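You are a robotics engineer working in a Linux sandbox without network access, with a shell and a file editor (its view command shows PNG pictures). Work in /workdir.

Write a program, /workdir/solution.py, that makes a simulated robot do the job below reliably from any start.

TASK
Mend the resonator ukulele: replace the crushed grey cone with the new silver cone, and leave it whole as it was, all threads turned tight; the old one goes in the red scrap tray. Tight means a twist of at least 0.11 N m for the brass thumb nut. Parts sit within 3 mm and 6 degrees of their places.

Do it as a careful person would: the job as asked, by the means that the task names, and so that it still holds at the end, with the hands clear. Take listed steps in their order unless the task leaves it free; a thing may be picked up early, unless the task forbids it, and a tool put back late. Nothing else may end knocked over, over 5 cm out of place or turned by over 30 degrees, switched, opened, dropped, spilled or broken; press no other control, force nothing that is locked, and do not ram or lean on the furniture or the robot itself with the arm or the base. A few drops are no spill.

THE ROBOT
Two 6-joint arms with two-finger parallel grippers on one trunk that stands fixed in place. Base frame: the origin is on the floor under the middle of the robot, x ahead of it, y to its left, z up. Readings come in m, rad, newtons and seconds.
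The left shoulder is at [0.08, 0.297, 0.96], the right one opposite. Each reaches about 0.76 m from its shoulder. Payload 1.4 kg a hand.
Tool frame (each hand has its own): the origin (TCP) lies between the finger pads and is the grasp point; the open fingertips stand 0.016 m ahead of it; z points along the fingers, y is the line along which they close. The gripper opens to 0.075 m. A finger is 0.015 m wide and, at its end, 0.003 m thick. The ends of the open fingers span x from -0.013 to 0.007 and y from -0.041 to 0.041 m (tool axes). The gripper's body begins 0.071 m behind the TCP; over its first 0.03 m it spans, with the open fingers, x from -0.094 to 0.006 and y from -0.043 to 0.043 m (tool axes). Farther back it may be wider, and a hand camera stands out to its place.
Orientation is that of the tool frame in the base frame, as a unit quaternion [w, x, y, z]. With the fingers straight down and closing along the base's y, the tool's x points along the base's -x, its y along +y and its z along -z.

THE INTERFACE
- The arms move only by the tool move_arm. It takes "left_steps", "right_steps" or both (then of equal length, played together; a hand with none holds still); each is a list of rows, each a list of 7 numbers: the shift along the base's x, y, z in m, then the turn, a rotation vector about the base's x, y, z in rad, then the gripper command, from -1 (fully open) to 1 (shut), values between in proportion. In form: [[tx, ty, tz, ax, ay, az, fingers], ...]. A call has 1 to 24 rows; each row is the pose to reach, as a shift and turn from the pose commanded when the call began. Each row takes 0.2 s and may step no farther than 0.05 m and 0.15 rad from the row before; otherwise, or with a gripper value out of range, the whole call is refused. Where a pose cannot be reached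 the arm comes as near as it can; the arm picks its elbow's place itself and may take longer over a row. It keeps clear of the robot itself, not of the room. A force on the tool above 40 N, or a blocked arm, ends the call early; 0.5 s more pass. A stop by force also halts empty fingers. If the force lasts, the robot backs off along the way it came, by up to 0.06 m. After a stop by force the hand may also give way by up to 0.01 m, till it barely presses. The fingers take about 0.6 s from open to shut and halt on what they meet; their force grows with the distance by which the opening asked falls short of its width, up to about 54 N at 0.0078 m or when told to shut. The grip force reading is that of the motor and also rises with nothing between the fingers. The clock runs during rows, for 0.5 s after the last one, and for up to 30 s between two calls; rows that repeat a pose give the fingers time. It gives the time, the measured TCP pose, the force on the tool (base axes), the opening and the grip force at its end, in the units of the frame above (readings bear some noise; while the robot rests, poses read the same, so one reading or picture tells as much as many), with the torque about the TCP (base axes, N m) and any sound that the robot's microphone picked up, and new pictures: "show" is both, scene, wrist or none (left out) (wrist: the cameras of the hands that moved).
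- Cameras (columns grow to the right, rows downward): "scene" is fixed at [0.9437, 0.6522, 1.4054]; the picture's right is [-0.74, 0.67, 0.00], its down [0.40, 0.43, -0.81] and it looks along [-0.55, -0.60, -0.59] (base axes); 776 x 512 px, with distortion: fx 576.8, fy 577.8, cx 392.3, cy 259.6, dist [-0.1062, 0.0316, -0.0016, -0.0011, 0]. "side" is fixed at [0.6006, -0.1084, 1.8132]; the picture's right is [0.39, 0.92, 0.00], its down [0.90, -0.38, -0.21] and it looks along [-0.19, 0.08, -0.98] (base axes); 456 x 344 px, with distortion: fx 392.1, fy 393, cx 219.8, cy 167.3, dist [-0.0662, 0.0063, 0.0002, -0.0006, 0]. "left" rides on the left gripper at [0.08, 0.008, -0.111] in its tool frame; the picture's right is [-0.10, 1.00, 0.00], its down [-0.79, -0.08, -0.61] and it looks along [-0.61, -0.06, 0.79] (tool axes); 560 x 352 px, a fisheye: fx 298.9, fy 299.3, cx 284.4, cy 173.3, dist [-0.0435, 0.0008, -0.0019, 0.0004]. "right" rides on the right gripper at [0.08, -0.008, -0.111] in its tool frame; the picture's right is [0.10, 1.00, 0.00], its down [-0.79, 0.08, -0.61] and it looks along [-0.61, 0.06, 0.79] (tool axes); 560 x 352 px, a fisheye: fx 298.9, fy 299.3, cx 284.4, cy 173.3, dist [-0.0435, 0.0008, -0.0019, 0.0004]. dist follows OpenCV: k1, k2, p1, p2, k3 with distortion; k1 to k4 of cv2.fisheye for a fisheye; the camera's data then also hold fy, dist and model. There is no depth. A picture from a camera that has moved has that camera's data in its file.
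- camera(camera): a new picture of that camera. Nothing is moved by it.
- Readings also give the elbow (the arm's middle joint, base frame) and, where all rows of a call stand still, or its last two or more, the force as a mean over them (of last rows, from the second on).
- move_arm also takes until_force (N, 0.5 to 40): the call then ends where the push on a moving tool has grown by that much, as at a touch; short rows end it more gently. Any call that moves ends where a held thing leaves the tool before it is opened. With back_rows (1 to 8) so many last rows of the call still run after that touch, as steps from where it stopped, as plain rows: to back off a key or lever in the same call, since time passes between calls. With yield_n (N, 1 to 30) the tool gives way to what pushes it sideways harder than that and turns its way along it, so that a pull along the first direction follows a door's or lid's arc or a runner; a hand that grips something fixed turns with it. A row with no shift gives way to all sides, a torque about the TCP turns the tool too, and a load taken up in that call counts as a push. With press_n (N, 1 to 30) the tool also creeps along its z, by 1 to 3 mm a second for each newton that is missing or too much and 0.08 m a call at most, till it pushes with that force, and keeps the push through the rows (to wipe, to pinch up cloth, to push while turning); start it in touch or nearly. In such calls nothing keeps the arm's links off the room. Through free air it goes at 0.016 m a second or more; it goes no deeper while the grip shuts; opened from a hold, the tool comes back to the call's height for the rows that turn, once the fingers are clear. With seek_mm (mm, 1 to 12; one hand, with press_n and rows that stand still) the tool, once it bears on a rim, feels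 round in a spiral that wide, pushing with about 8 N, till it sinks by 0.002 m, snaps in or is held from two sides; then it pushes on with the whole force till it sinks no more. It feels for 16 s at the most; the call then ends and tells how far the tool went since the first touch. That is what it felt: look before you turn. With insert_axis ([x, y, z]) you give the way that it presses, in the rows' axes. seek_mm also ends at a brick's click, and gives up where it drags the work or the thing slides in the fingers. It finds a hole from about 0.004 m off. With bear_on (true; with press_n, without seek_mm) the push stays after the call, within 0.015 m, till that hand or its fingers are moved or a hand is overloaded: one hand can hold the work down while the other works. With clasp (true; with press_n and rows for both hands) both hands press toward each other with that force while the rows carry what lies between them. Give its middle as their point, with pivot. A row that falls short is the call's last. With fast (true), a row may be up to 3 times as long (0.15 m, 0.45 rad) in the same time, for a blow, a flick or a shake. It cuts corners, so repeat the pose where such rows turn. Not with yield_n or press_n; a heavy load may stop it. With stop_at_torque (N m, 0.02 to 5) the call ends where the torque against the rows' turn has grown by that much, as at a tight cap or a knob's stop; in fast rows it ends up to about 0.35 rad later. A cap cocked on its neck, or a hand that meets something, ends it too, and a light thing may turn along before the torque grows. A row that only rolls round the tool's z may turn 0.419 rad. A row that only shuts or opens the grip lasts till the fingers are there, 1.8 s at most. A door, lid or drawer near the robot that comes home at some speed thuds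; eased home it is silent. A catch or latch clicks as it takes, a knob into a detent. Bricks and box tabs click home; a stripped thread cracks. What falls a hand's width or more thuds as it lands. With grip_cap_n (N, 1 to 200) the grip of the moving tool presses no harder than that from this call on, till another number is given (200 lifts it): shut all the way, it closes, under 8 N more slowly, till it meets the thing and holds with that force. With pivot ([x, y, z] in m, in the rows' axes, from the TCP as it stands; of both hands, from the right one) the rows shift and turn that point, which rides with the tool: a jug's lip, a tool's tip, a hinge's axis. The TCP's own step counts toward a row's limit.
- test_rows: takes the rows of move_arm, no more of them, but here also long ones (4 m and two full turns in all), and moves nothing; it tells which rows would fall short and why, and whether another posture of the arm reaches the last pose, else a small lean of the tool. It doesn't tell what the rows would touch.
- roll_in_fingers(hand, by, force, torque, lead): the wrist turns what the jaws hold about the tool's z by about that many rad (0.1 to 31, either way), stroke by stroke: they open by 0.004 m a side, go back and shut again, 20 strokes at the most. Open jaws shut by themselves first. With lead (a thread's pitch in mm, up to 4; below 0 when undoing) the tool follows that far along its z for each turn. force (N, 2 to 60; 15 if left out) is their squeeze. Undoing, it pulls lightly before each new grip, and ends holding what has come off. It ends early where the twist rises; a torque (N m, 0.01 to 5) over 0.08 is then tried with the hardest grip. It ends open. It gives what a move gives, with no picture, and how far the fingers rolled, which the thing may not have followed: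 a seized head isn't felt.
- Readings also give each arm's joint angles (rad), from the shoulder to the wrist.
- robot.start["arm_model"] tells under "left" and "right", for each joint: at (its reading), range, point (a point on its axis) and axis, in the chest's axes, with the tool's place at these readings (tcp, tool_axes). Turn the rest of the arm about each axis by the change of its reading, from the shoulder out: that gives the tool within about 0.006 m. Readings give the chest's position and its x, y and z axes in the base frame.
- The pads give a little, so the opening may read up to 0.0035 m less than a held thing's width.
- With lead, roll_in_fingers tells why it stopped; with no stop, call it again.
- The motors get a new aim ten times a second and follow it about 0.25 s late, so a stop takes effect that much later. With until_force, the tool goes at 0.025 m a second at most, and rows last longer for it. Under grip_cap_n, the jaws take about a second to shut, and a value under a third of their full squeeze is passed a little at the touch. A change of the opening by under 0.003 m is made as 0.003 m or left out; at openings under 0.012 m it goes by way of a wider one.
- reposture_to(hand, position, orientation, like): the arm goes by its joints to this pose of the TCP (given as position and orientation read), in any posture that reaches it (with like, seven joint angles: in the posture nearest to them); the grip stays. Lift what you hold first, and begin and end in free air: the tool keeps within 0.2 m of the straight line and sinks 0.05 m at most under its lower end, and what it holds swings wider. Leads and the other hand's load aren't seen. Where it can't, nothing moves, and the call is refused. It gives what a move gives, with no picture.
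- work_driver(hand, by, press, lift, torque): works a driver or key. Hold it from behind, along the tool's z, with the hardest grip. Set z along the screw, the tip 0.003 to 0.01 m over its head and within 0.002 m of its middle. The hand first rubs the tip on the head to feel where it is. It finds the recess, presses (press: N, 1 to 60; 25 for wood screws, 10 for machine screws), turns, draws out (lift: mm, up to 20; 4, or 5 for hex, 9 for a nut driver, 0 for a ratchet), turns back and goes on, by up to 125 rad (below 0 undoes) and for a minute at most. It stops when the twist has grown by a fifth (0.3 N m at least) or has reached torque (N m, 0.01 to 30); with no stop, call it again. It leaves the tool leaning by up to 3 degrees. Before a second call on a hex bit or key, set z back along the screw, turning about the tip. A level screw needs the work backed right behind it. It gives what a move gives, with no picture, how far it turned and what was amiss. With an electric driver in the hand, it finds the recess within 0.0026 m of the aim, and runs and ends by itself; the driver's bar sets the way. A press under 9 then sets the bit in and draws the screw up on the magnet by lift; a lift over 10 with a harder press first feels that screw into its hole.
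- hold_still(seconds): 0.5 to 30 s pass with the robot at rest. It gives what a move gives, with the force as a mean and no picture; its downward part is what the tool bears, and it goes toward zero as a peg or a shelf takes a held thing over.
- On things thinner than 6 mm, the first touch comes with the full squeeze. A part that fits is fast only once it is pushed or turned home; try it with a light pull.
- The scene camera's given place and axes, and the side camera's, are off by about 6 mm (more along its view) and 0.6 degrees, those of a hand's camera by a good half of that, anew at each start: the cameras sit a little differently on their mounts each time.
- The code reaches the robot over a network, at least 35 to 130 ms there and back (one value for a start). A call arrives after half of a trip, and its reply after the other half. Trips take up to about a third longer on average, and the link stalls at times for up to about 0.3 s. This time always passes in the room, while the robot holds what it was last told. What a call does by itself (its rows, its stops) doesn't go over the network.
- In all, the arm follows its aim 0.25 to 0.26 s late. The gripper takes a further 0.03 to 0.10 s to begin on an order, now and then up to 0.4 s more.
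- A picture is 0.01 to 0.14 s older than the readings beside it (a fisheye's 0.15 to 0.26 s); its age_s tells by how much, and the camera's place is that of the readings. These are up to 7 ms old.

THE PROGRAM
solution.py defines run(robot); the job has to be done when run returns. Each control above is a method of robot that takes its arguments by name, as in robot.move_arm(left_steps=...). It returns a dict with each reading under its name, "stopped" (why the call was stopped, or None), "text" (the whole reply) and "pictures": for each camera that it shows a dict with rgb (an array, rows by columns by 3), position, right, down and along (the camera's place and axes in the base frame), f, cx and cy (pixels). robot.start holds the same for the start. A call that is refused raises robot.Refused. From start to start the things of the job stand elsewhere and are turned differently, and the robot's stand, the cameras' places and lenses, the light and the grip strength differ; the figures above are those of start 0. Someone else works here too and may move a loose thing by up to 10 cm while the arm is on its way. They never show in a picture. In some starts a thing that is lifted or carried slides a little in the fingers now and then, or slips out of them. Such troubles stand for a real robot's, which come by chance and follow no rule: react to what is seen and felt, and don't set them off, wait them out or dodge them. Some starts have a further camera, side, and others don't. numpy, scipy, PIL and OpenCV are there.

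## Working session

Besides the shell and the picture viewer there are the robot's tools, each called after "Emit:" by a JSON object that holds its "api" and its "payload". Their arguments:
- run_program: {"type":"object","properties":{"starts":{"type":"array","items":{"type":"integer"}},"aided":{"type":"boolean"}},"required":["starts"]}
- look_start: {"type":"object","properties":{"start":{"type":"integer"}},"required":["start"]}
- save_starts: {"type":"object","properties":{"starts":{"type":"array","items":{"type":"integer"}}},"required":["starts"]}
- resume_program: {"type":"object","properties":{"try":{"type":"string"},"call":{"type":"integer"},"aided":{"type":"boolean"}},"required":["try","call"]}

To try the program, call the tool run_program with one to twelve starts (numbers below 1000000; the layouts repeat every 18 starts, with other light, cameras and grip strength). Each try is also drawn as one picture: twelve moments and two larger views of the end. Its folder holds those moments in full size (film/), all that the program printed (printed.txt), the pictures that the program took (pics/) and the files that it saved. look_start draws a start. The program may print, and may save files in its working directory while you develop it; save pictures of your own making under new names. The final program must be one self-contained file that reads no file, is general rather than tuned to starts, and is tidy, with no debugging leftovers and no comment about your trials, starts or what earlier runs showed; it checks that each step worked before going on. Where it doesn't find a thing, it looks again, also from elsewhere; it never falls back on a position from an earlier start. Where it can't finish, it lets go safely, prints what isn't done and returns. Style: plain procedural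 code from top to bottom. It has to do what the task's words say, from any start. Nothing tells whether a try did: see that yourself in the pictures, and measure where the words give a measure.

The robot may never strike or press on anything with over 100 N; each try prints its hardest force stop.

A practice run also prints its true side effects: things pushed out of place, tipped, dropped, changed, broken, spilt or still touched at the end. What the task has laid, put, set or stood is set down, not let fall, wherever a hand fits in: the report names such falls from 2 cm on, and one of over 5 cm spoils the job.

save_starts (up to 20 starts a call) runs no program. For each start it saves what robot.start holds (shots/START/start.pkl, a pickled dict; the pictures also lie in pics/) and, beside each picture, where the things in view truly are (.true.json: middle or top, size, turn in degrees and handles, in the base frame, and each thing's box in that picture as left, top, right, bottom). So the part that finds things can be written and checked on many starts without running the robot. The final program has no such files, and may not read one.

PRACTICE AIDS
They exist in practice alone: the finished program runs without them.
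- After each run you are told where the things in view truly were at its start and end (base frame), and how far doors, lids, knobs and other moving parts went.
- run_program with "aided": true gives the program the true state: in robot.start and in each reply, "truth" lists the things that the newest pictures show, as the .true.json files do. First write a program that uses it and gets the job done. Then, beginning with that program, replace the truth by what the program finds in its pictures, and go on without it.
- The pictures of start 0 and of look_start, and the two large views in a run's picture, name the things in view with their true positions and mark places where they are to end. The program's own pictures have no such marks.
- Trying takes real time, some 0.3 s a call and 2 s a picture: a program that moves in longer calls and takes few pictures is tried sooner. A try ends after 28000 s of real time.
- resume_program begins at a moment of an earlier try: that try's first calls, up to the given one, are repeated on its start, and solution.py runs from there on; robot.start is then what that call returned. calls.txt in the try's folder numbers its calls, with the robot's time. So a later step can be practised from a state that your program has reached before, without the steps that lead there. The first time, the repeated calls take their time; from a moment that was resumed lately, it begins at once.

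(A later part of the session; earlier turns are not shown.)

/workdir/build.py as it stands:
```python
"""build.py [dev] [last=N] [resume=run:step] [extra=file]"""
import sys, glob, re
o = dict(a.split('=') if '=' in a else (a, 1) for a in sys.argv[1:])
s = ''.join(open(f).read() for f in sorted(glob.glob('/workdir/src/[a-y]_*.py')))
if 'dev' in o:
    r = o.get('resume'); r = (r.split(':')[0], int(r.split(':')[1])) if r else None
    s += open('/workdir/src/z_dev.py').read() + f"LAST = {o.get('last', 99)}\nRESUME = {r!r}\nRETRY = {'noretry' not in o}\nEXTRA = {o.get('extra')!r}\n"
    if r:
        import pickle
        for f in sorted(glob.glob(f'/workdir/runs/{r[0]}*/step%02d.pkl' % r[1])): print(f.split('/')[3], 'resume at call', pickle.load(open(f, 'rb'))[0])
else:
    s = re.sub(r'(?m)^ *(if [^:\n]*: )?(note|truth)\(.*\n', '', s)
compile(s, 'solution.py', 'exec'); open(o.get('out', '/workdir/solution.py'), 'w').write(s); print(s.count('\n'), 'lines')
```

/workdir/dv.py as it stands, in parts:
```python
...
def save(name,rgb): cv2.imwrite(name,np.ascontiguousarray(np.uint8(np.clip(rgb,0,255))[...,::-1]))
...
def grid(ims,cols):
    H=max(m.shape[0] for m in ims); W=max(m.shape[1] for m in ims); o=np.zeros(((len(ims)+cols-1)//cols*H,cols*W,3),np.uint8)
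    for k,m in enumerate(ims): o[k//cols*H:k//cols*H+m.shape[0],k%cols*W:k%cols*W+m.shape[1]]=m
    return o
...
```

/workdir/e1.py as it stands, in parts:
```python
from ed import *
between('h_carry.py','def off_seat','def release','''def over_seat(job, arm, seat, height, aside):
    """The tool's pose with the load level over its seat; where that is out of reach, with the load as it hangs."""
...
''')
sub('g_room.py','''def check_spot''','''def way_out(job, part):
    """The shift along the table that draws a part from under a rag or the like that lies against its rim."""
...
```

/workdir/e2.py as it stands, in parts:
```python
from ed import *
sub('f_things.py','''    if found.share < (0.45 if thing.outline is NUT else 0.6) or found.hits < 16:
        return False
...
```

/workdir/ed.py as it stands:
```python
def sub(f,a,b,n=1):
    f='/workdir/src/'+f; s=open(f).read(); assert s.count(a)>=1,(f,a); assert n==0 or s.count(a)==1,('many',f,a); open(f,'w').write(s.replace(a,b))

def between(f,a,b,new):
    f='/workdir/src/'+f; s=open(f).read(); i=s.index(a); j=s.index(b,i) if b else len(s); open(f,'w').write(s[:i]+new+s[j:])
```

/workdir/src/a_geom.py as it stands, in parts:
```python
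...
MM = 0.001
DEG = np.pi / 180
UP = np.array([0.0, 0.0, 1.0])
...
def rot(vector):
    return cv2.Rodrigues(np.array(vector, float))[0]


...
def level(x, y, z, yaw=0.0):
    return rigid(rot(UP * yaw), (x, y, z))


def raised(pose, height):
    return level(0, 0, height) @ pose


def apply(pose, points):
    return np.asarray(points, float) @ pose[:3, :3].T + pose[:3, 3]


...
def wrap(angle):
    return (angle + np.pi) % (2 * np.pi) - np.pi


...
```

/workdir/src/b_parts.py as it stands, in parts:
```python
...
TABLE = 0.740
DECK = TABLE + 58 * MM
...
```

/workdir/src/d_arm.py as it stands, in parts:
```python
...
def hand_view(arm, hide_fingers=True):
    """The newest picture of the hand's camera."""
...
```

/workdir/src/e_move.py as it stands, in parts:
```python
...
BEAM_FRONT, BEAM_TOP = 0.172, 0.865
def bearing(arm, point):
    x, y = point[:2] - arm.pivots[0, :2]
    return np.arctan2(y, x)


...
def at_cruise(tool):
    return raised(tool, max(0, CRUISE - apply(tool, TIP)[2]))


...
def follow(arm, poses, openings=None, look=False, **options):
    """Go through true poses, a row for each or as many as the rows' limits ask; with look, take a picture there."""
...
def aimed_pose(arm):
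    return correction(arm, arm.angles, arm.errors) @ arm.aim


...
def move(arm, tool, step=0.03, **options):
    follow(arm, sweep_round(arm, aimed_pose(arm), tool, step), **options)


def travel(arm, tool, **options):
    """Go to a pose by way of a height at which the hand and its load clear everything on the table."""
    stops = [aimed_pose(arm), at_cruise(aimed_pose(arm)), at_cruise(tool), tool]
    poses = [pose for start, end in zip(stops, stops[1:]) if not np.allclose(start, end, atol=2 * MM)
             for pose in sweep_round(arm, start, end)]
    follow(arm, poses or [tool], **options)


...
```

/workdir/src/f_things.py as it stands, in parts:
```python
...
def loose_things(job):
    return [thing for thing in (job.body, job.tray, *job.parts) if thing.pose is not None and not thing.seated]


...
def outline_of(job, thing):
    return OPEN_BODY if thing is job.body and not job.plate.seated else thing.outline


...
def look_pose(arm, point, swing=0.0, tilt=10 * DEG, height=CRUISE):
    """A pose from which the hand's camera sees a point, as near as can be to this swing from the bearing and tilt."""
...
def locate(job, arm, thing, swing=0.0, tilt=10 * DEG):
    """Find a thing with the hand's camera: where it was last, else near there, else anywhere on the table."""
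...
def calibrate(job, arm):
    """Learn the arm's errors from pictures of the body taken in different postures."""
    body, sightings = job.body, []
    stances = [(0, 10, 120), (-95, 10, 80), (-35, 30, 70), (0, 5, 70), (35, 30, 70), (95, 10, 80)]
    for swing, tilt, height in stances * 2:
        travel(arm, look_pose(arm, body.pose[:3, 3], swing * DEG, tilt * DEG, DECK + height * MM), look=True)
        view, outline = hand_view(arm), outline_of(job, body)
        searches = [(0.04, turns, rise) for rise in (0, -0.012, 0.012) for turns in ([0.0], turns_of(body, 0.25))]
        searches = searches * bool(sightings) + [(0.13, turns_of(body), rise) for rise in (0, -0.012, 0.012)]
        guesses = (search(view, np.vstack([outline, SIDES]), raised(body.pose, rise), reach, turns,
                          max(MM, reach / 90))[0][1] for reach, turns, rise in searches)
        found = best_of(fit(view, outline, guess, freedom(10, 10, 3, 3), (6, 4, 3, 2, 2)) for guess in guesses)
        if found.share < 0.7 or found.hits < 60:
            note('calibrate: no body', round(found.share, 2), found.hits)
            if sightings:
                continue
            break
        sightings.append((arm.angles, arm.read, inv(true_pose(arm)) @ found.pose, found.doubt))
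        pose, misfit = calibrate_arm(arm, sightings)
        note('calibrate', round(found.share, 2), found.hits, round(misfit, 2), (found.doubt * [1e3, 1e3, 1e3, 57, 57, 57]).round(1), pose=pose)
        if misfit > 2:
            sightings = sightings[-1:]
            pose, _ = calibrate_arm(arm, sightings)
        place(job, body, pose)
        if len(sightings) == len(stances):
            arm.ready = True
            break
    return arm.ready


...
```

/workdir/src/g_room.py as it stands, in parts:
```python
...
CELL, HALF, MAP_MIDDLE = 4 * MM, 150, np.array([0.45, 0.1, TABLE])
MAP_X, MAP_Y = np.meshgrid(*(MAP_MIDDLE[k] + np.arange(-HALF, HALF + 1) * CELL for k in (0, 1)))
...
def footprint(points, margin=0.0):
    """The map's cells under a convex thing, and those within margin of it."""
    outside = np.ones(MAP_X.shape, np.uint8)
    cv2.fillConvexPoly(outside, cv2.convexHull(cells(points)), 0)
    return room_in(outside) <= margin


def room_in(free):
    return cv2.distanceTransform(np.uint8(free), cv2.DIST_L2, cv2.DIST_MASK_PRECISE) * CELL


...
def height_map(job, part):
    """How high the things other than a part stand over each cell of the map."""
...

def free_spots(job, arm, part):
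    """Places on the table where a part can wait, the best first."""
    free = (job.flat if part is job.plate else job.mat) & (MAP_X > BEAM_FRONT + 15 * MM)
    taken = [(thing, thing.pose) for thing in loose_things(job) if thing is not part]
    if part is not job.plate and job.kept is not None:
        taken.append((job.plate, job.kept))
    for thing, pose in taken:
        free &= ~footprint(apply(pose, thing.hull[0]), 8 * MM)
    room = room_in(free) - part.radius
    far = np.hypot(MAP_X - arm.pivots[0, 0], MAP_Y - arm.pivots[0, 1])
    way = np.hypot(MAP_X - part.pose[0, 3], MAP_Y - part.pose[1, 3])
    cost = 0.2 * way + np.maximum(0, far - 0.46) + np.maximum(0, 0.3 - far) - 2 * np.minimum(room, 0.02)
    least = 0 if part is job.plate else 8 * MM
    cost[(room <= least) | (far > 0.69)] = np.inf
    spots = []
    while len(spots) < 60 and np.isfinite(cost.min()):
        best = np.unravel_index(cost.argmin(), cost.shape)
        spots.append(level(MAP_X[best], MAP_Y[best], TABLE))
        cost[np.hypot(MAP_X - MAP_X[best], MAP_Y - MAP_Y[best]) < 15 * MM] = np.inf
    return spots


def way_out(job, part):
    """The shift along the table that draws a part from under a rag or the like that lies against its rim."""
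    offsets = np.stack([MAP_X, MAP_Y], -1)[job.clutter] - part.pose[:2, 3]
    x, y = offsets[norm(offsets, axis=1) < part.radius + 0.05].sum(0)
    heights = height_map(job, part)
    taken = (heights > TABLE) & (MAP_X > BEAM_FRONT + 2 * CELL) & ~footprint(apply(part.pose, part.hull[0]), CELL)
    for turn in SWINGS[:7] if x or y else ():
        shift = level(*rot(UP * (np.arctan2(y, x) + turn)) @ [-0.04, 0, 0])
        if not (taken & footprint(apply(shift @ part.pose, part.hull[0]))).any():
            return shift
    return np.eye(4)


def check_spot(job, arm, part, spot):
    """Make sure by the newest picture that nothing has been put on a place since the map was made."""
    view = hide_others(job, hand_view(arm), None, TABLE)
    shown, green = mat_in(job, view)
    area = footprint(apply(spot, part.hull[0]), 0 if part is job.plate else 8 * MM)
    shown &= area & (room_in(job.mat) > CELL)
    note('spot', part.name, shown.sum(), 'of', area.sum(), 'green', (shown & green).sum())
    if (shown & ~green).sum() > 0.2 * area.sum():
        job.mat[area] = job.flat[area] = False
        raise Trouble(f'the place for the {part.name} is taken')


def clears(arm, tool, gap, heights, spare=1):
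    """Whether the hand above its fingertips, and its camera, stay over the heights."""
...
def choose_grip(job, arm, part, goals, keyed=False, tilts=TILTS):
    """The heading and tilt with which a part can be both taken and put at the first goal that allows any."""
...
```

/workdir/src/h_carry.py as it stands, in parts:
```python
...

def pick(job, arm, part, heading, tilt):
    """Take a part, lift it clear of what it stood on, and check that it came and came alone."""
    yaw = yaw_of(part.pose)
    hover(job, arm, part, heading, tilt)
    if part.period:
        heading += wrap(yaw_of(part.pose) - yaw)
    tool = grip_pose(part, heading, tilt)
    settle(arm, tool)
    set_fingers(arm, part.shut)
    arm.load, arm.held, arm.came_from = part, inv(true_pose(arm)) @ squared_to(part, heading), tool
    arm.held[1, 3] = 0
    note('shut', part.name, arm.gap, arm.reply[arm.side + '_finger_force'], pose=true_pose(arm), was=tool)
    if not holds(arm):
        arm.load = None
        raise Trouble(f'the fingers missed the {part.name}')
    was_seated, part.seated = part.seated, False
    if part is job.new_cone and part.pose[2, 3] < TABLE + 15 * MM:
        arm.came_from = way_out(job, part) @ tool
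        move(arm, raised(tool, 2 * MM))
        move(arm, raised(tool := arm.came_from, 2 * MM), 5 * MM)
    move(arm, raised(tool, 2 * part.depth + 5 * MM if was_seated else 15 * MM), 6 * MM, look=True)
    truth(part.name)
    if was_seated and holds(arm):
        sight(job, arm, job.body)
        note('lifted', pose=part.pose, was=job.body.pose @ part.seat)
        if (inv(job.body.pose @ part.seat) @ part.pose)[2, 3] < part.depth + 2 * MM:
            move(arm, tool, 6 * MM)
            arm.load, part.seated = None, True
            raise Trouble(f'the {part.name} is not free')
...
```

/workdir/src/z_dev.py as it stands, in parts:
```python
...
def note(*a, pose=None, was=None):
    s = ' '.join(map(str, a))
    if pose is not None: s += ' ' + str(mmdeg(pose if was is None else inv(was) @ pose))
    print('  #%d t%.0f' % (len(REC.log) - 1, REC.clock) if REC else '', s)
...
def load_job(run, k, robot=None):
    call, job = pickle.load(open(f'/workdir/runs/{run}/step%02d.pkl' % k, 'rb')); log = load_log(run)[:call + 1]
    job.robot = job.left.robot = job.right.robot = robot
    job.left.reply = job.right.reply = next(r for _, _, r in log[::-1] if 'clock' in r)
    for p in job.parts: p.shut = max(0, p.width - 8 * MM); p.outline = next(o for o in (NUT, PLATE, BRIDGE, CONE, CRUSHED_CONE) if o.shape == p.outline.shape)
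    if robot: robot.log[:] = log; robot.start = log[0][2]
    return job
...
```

```bash
cd /workdir && cat > e3.py <<'E'
from ed import *
sub('h_carry.py','''        arm.came_from = way_out(job, part) @ tool
        move(arm, raised(tool, 2 * MM))
        move(arm, raised(tool := arm.came_from, 2 * MM), 5 * MM)
''','''        shift = way_out(job, part)
        move(arm, raised(aimed_pose(arm), -5.5 * MM), 2 * MM)  # the rim pins a rag that has caught on it to the mat
        move(arm, shift @ aimed_pose(arm), 4 * MM)
        tool = arm.came_from = shift @ tool
''')
between('g_room.py','def way_out','def check_spot','')
sub('g_room.py','''def free_spots''','''def way_out(job, part):
    """The shift along the table that draws a part clear of whatever lies against its rim."""
    offsets = np.stack([MAP_X, MAP_Y], -1)[job.clutter] - part.pose[:2, 3]
    x, y = offsets[norm(offsets, axis=1) < part.radius + 0.05].sum(0)
    taken = (height_map(job, part) > TABLE) & (MAP_X > BEAM_FRONT + 2 * CELL)
    taken &= ~footprint(apply(part.pose, part.hull[0]), CELL)
    for turn in np.array([0, -10, 10, -20, 20, -30, 30, -40, 40]) * DEG if x or y else ():
        shift = level(*rot(UP * (np.arctan2(y, x) + turn)) @ [-0.04 / np.cos(turn), 0, 0])
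        to_beam = shift[0, 3] < -0.01 and (shift @ part.pose)[0, 3] < BEAM_FRONT + part.radius
        if not to_beam and not (taken & footprint(apply(shift @ part.pose, part.hull[0]))).any():
            return shift
    return np.eye(4)


def free_spots''')
sub('g_room.py','''        taken.append((job.plate, job.kept))
''','''        taken.append((job.plate, job.kept))
    if part is not job.new_cone and not job.new_cone.seated:
        taken.append((job.new_cone, way_out(job, job.new_cone) @ job.new_cone.pose))
''')
sub('f_things.py','''        travel(arm, look_pose(arm, body.pose[:3, 3], swing * DEG, tilt * DEG, DECK + height * MM), look=True)
        view, outline = hand_view(arm), outline_of(job, body)
''','''        try:
            travel(arm, look_pose(arm, body.pose[:3, 3], swing * DEG, tilt * DEG, DECK + height * MM), look=True)
        except Trouble:
            continue
        view, outline = hand_view(arm), outline_of(job, body)
''')
E
python3 e3.py; cat > t52.py <<'E'
from dv import *
import glob
ims=[]
for s in [1,4,5,6,8,11,12,14,15,17]:
    job=load_job(f'027_start{s}',1); c=job.new_cone; sh=way_out(job,c)
    sp=free_spots(job,job.left,job.plate); print(s,len(sp),sh[:2,3]*1e3,end=' ')
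    job.kept=choose_grip(job,job.left,job.plate,sp).goal
    im=np.zeros(MAP_X.shape+(3,),np.uint8); im[job.flat]=(60,90,60); im[job.mat]=(60,140,60); im[job.clutter]=(230,200,0)
    for t in loose_things(job): im[footprint(apply(t.pose,t.hull[0]))]=(0,150,160)
    im[footprint(apply(job.kept,job.plate.hull[0]))]=(200,200,200)
    f=footprint(apply(sh@c.pose,c.hull[0])); im[f&(room_in(f)<=CELL)]=(255,0,0)
    im=cv2.resize(np.ascontiguousarray(im[60:280,70:230].transpose(1,0,2)[::-1,::-1]),None,fx=1.5,fy=1.5,interpolation=cv2.INTER_NEAREST); cv2.putText(im,str(s),(5,20),0,.7,(255,0,255),2); ims.append(im)
save('v/a.png',grid(ims,5))
E
python3 t52.py
```

```text
1 37 [  0.594 -39.996]  grip left cover plate swing 35 tilt 10 spare 1 [310.  88. 740.   0.   0.   0.]
4 41 [-29.876 -26.598]  grip left cover plate swing 13 tilt 30 spare 1 [630. 248. 740.   0.   0.   0.]
5 29 [-31.524 -24.622]  grip left cover plate swing -9 tilt 35 spare 1 [662. 248. 740.   0.   0.   0.]
6 60 [-12.323 -38.703]  grip left cover plate swing 60 tilt 10 spare 1 [506. 292. 740.   0.   0.   0.]
8 1 [-29.425 -27.095]  grip left cover plate swing -20 tilt 48 spare 1 [646.   4. 740.   0.   0.   0.]
11 12 [-30.028 -26.426]  grip left cover plate swing 5 tilt 30 spare 1 [626. 256. 740.   0.   0.   0.]
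12 41 [ 16.925 -36.243]  grip left cover plate swing 58 tilt 10 spare 1 [502. 352. 740.   0.   0.   0.]
14 33 [-41.031 -11.333]  grip left cover plate swing 17 tilt 44 spare 1 [694. 240. 740.   0.   0.   0.]
15 60 [-29.406 -27.116]  grip left cover plate swing 50 tilt 35 spare 1 [654. 248. 740.   0.   0.   0.]
17 60 [ -0.311 -39.999]  grip left cover plate swing -83 tilt 10 spare 1 [478. 344. 740.   0.   0.   0.]
```

View /workdir/v/a.png

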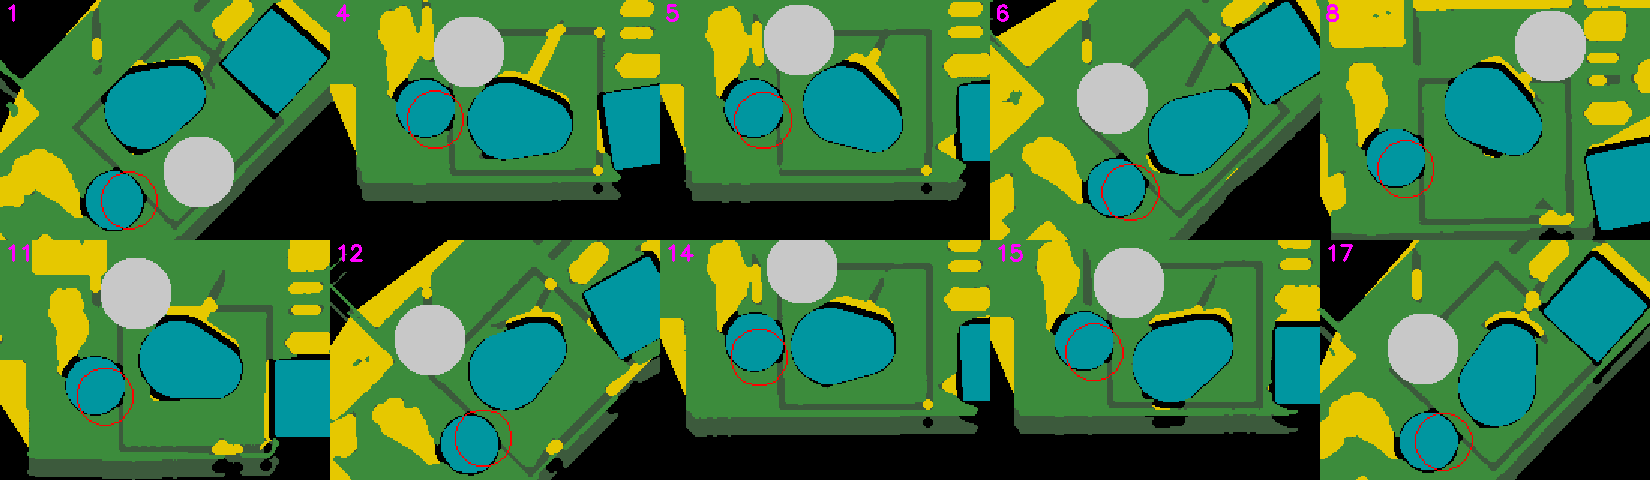

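```bash
cd /workdir && cat > e4.py <<'E'
from ed import *
between('g_room.py','def way_out','def free_spots','')
sub('g_room.py','''    if part is not job.new_cone and not job.new_cone.seated:
        taken.append((job.new_cone, way_out(job, job.new_cone) @ job.new_cone.pose))
''','')
between('h_carry.py','    if part is job.new_cone and part.pose','    move(arm, raised(tool, 2 * part.depth','''    if part is job.new_cone and part.pose[2, 3] < TABLE + 15 * MM:
        tool = arm.came_from = draw_clear(job, arm) @ tool
''')
sub('h_carry.py','def pick(','''def draw_clear(job, arm):
    """Slide the load away from what lies against it, bearing down so that a rag caught on its rim stays on the mat.

    Where the room for that is short, the stroke begins nearer to the rag. Gives the shift that the load has made.
    """
    part, tool, heights = arm.load, aimed_pose(arm), height_map(job, arm.load)
    offsets = np.stack([MAP_X, MAP_Y], -1)[job.clutter] - part.pose[:2, 3]
    near = offsets[norm(offsets, axis=1) < part.radius + 0.04]
    if len(near) < 10:
        return np.eye(4)
    away, rim = -np.r_[near.sum(0), 0] / norm(near.sum(0)), apply(part.pose, part.hull[0])
    taken = (heights > TABLE) & (MAP_X > BEAM_FRONT + 2 * CELL) & ~footprint(rim, CELL)
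    for room in (0.04, 0.03, 0.02, 0.01):
        end = level(*away * room)
        if not (taken & footprint(apply(end, rim))).any() and clears(arm, end @ tool, part.width, heights, 0):
            break
    start = level(*away * (room - 0.04)) @ tool
    note('draw clear', len(near), away.round(2), room)
    if room < 0.04:
        follow(arm, [raised(pose, 6 * MM) for pose in (tool, tool, start, start)])
    move(arm, raised(start, -5.5 * MM), 3 * MM)
    move(arm, raised(end @ tool, -5.5 * MM), 4 * MM)
    return end


def pick(''')
E
python3 e4.py; cat > x3.py <<'E'
arm, cone = job.left, job.new_cone
def tc(w):
    r = job.robot.camera(camera='scene'); t = [t for t in r.get('truth', []) if 'cloth' in t['name']]
    note('END', w, t and t[0]['centre'], arm.reply['left_ft_force'])
grip = choose_grip(job, arm, cone, [cone.pose])
locate(job, arm, cone, wrap(grip.heading - bearing(arm, cone.pose[:3, 3])))
job.bridge.seated = False; job.bridge.pose = level(cone.pose[0, 3] - 0.075, cone.pose[1, 3] - 0.07, TABLE)
pick(job, arm, cone, grip.heading, grip.tilt); tc('picked')
travel(arm, level(-0.05, -0.05, 0) @ at_cruise(aimed_pose(arm)), look=True); tc('away')
E
python3 build.py dev last=0 noretry resume=028_start4:1 extra=x3.py
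cat > t54.py <<'E'
from dv import *
import glob
for d in sorted(glob.glob('runs/02[0-8]*/step01.pkl')):
    job=pickle.load(open(d,'rb'))[1]; part=job.new_cone
    offsets = np.stack([MAP_X, MAP_Y], -1)[job.clutter] - part.pose[:2, 3]; near = offsets[norm(offsets, axis=1) < part.radius + 0.04]
    print(d[5:-11],len(near),near.mean(0).round(3) if len(near) else '',end='; ')
E
python3 t54.py
```

```text
028_start4 resume at call 22
1583 lines
020_start0 148 [0.078 0.029]; 020_start10 40 [0.097 0.044]; 020_start13 83 [0.002 0.104]; 020_start4 109 [0.073 0.071]; 020_start7 55 [0.066 0.083]; 021_start1 105 [-0.006  0.103]; 021_start10 40 [0.097 0.043]; 021_start13 83 [0.002 0.105]; 021_start4 109 [0.073 0.071]; 021_start7 52 [0.065 0.084]; 026_start1 109 [-0.007  0.103]; 026_start10 44 [0.097 0.043]; 026_start12 107 [-0.013  0.102]; 026_start4 104 [0.073 0.072]; 026_start7 57 [0.066 0.084]; 027_start1 112 [-0.006  0.102]; 027_start11 103 [0.072 0.074]; 027_start12 108 [-0.017  0.1  ]; 027_start14 120 [0.075 0.064]; 027_start15 107 [0.069 0.075]; 027_start17 106 [-0.006  0.102]; 027_start4 110 [0.072 0.073]; 027_start5 114 [0.072 0.072]; 027_start6 125 [0.005 0.077]; 027_start8 112 [0.071 0.074]; 028_start1 104 [-0.006  0.103]; 028_start12 106 [-0.014  0.101]; 028_start14 104 [0.072 0.073]; 028_start4 107 [0.073 0.072]; 028_start8 111 [0.071 0.074]; 
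```

Emit:
{"api": "resume_program", "payload": {"try": "028_start4", "call": 22, "aided": true}}

```text
start 4: the program ran to its end; ended at 97 s after 12 calls; force stops 0; side effects: ru cone is still touched; picture: runs/032_start4/film.png
truly, at the start (base frame, m): teal resonator ukulele body middle [0.451, 0.112, 0.774], turned -98.0 degrees; new silver cone middle [0.49, 0.363, 0.759], turned -90.0 degrees; round wooden bridge middle [0.456, 0.149, 0.813], turned -98.0 degrees; silver cover plate middle [0.456, 0.149, 0.813], turned -98.0 degrees; brass thumb nut middle [0.468, 0.234, 0.805], turned -98.0 degrees; brass thumb nut middle [0.513, 0.086, 0.805], turned -98.0 degrees; brass thumb nut middle [0.384, 0.104, 0.805], turned -98.0 degrees; crushed grey cone middle [0.456, 0.149, 0.792], turned -98.0 degrees; scrap top [0.424, -0.226, 0.744], turned -80.0 degrees; red scrap tray middle [0.424, -0.226, 0.754], turned -80.0 degrees; brass baseplate middle [0.6, -0.202, 0.747], turned -90.0 degrees
truly, at the end (base frame, m): teal resonator ukulele body middle [0.451, 0.112, 0.774], turned -98.0 degrees; new silver cone middle [0.433, 0.304, 0.871], turned -92.0 degrees; round wooden bridge middle [0.456, 0.149, 0.813], turned -98.0 degrees; silver cover plate middle [0.456, 0.149, 0.813], turned -98.0 degrees; brass thumb nut middle [0.468, 0.234, 0.805], turned -98.0 degrees; brass thumb nut middle [0.513, 0.086, 0.805], turned -98.0 degrees; brass thumb nut middle [0.384, 0.104, 0.805], turned -98.0 degrees; crushed grey cone middle [0.456, 0.149, 0.792], turned -98.0 degrees; scrap top [0.424, -0.226, 0.744], turned -80.0 degrees; polishing cloth middle [0.642, 0.429, 0.759], its own corners [[0.653, 0.39, 0.741], [0.718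, 0.45, 0.741], [0.665, 0.37, 0.759], [0.533, 0.476, 0.742]], 23% lying open; red scrap tray middle [0.424, -0.226, 0.754], turned -80.0 degrees; steel pole piece middle [0.584, -0.491, 0.759], turned -90.0 degrees; steel pole piece middle [0.584, -0.525, 0.759], turned -90.0 degrees; steel pole piece middle [0.584, -0.559, 0.759], turned -90.0 degrees; steel pole piece middle [0.584, -0.593, 0.759], turned -90.0 degrees; pole block middle [0.602, -0.542, 0.747], turned -90.0 degrees
END call 22 t 0 real 0
  #32 t95 END picked [0.642, 0.43, 0.759] [-0.1, 0.0, -1.1]
  #34 t97 END away [0.642, 0.429, 0.759] [0.5, -0.1, -0.5]
```

```bash
cd /workdir && python3 - <<'E'
from ed import *
sub('h_carry.py','''    away, rim = -np.r_[near.sum(0), 0] / norm(near.sum(0)), apply(part.pose, part.hull[0])
''','''    away, rim = -np.r_[np.median(near, 0), 0] / norm(np.median(near, 0)), apply(part.pose, part.hull[0])
''')
E
cat > t52.py <<'E'
from dv import *
ims=[]
for s in ['020_start0','027_start6','026_start7','026_start10','021_start13']:
    job=pickle.load(open(f'runs/{s}/step01.pkl','rb'))[1]; part=job.new_cone
    offsets = np.stack([MAP_X, MAP_Y], -1)[job.clutter] - part.pose[:2, 3]; near = offsets[norm(offsets, axis=1) < part.radius + 0.04]
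    print(s,np.median(near,0))
    im=np.zeros(MAP_X.shape+(3,),np.uint8); im[job.flat]=(60,90,60); im[job.mat]=(60,140,60); im[job.clutter]=(230,200,0)
    for t in loose_things(job): im[footprint(apply(t.pose,t.hull[0]))]=(0,150,160)
    im[footprint(apply(job.kept,job.plate.hull[0]))]=(200,200,200)
    im=cv2.resize(np.ascontiguousarray(im[60:280,70:230].transpose(1,0,2)[::-1,::-1]),None,fx=1.5,fy=1.5,interpolation=cv2.INTER_NEAREST); cv2.putText(im,s,(5,20),0,.7,(255,0,255),2); ims.append(im)
save('v/a.png',grid(ims,5))
E
python3 t52.py; python3 build.py dev
```

```text
020_start0 [0.079 0.062]
027_start6 [0.003 0.101]
026_start7 [0.066 0.083]
026_start10 [0.096 0.042]
021_start13 [0.    0.107]
1583 lines
```

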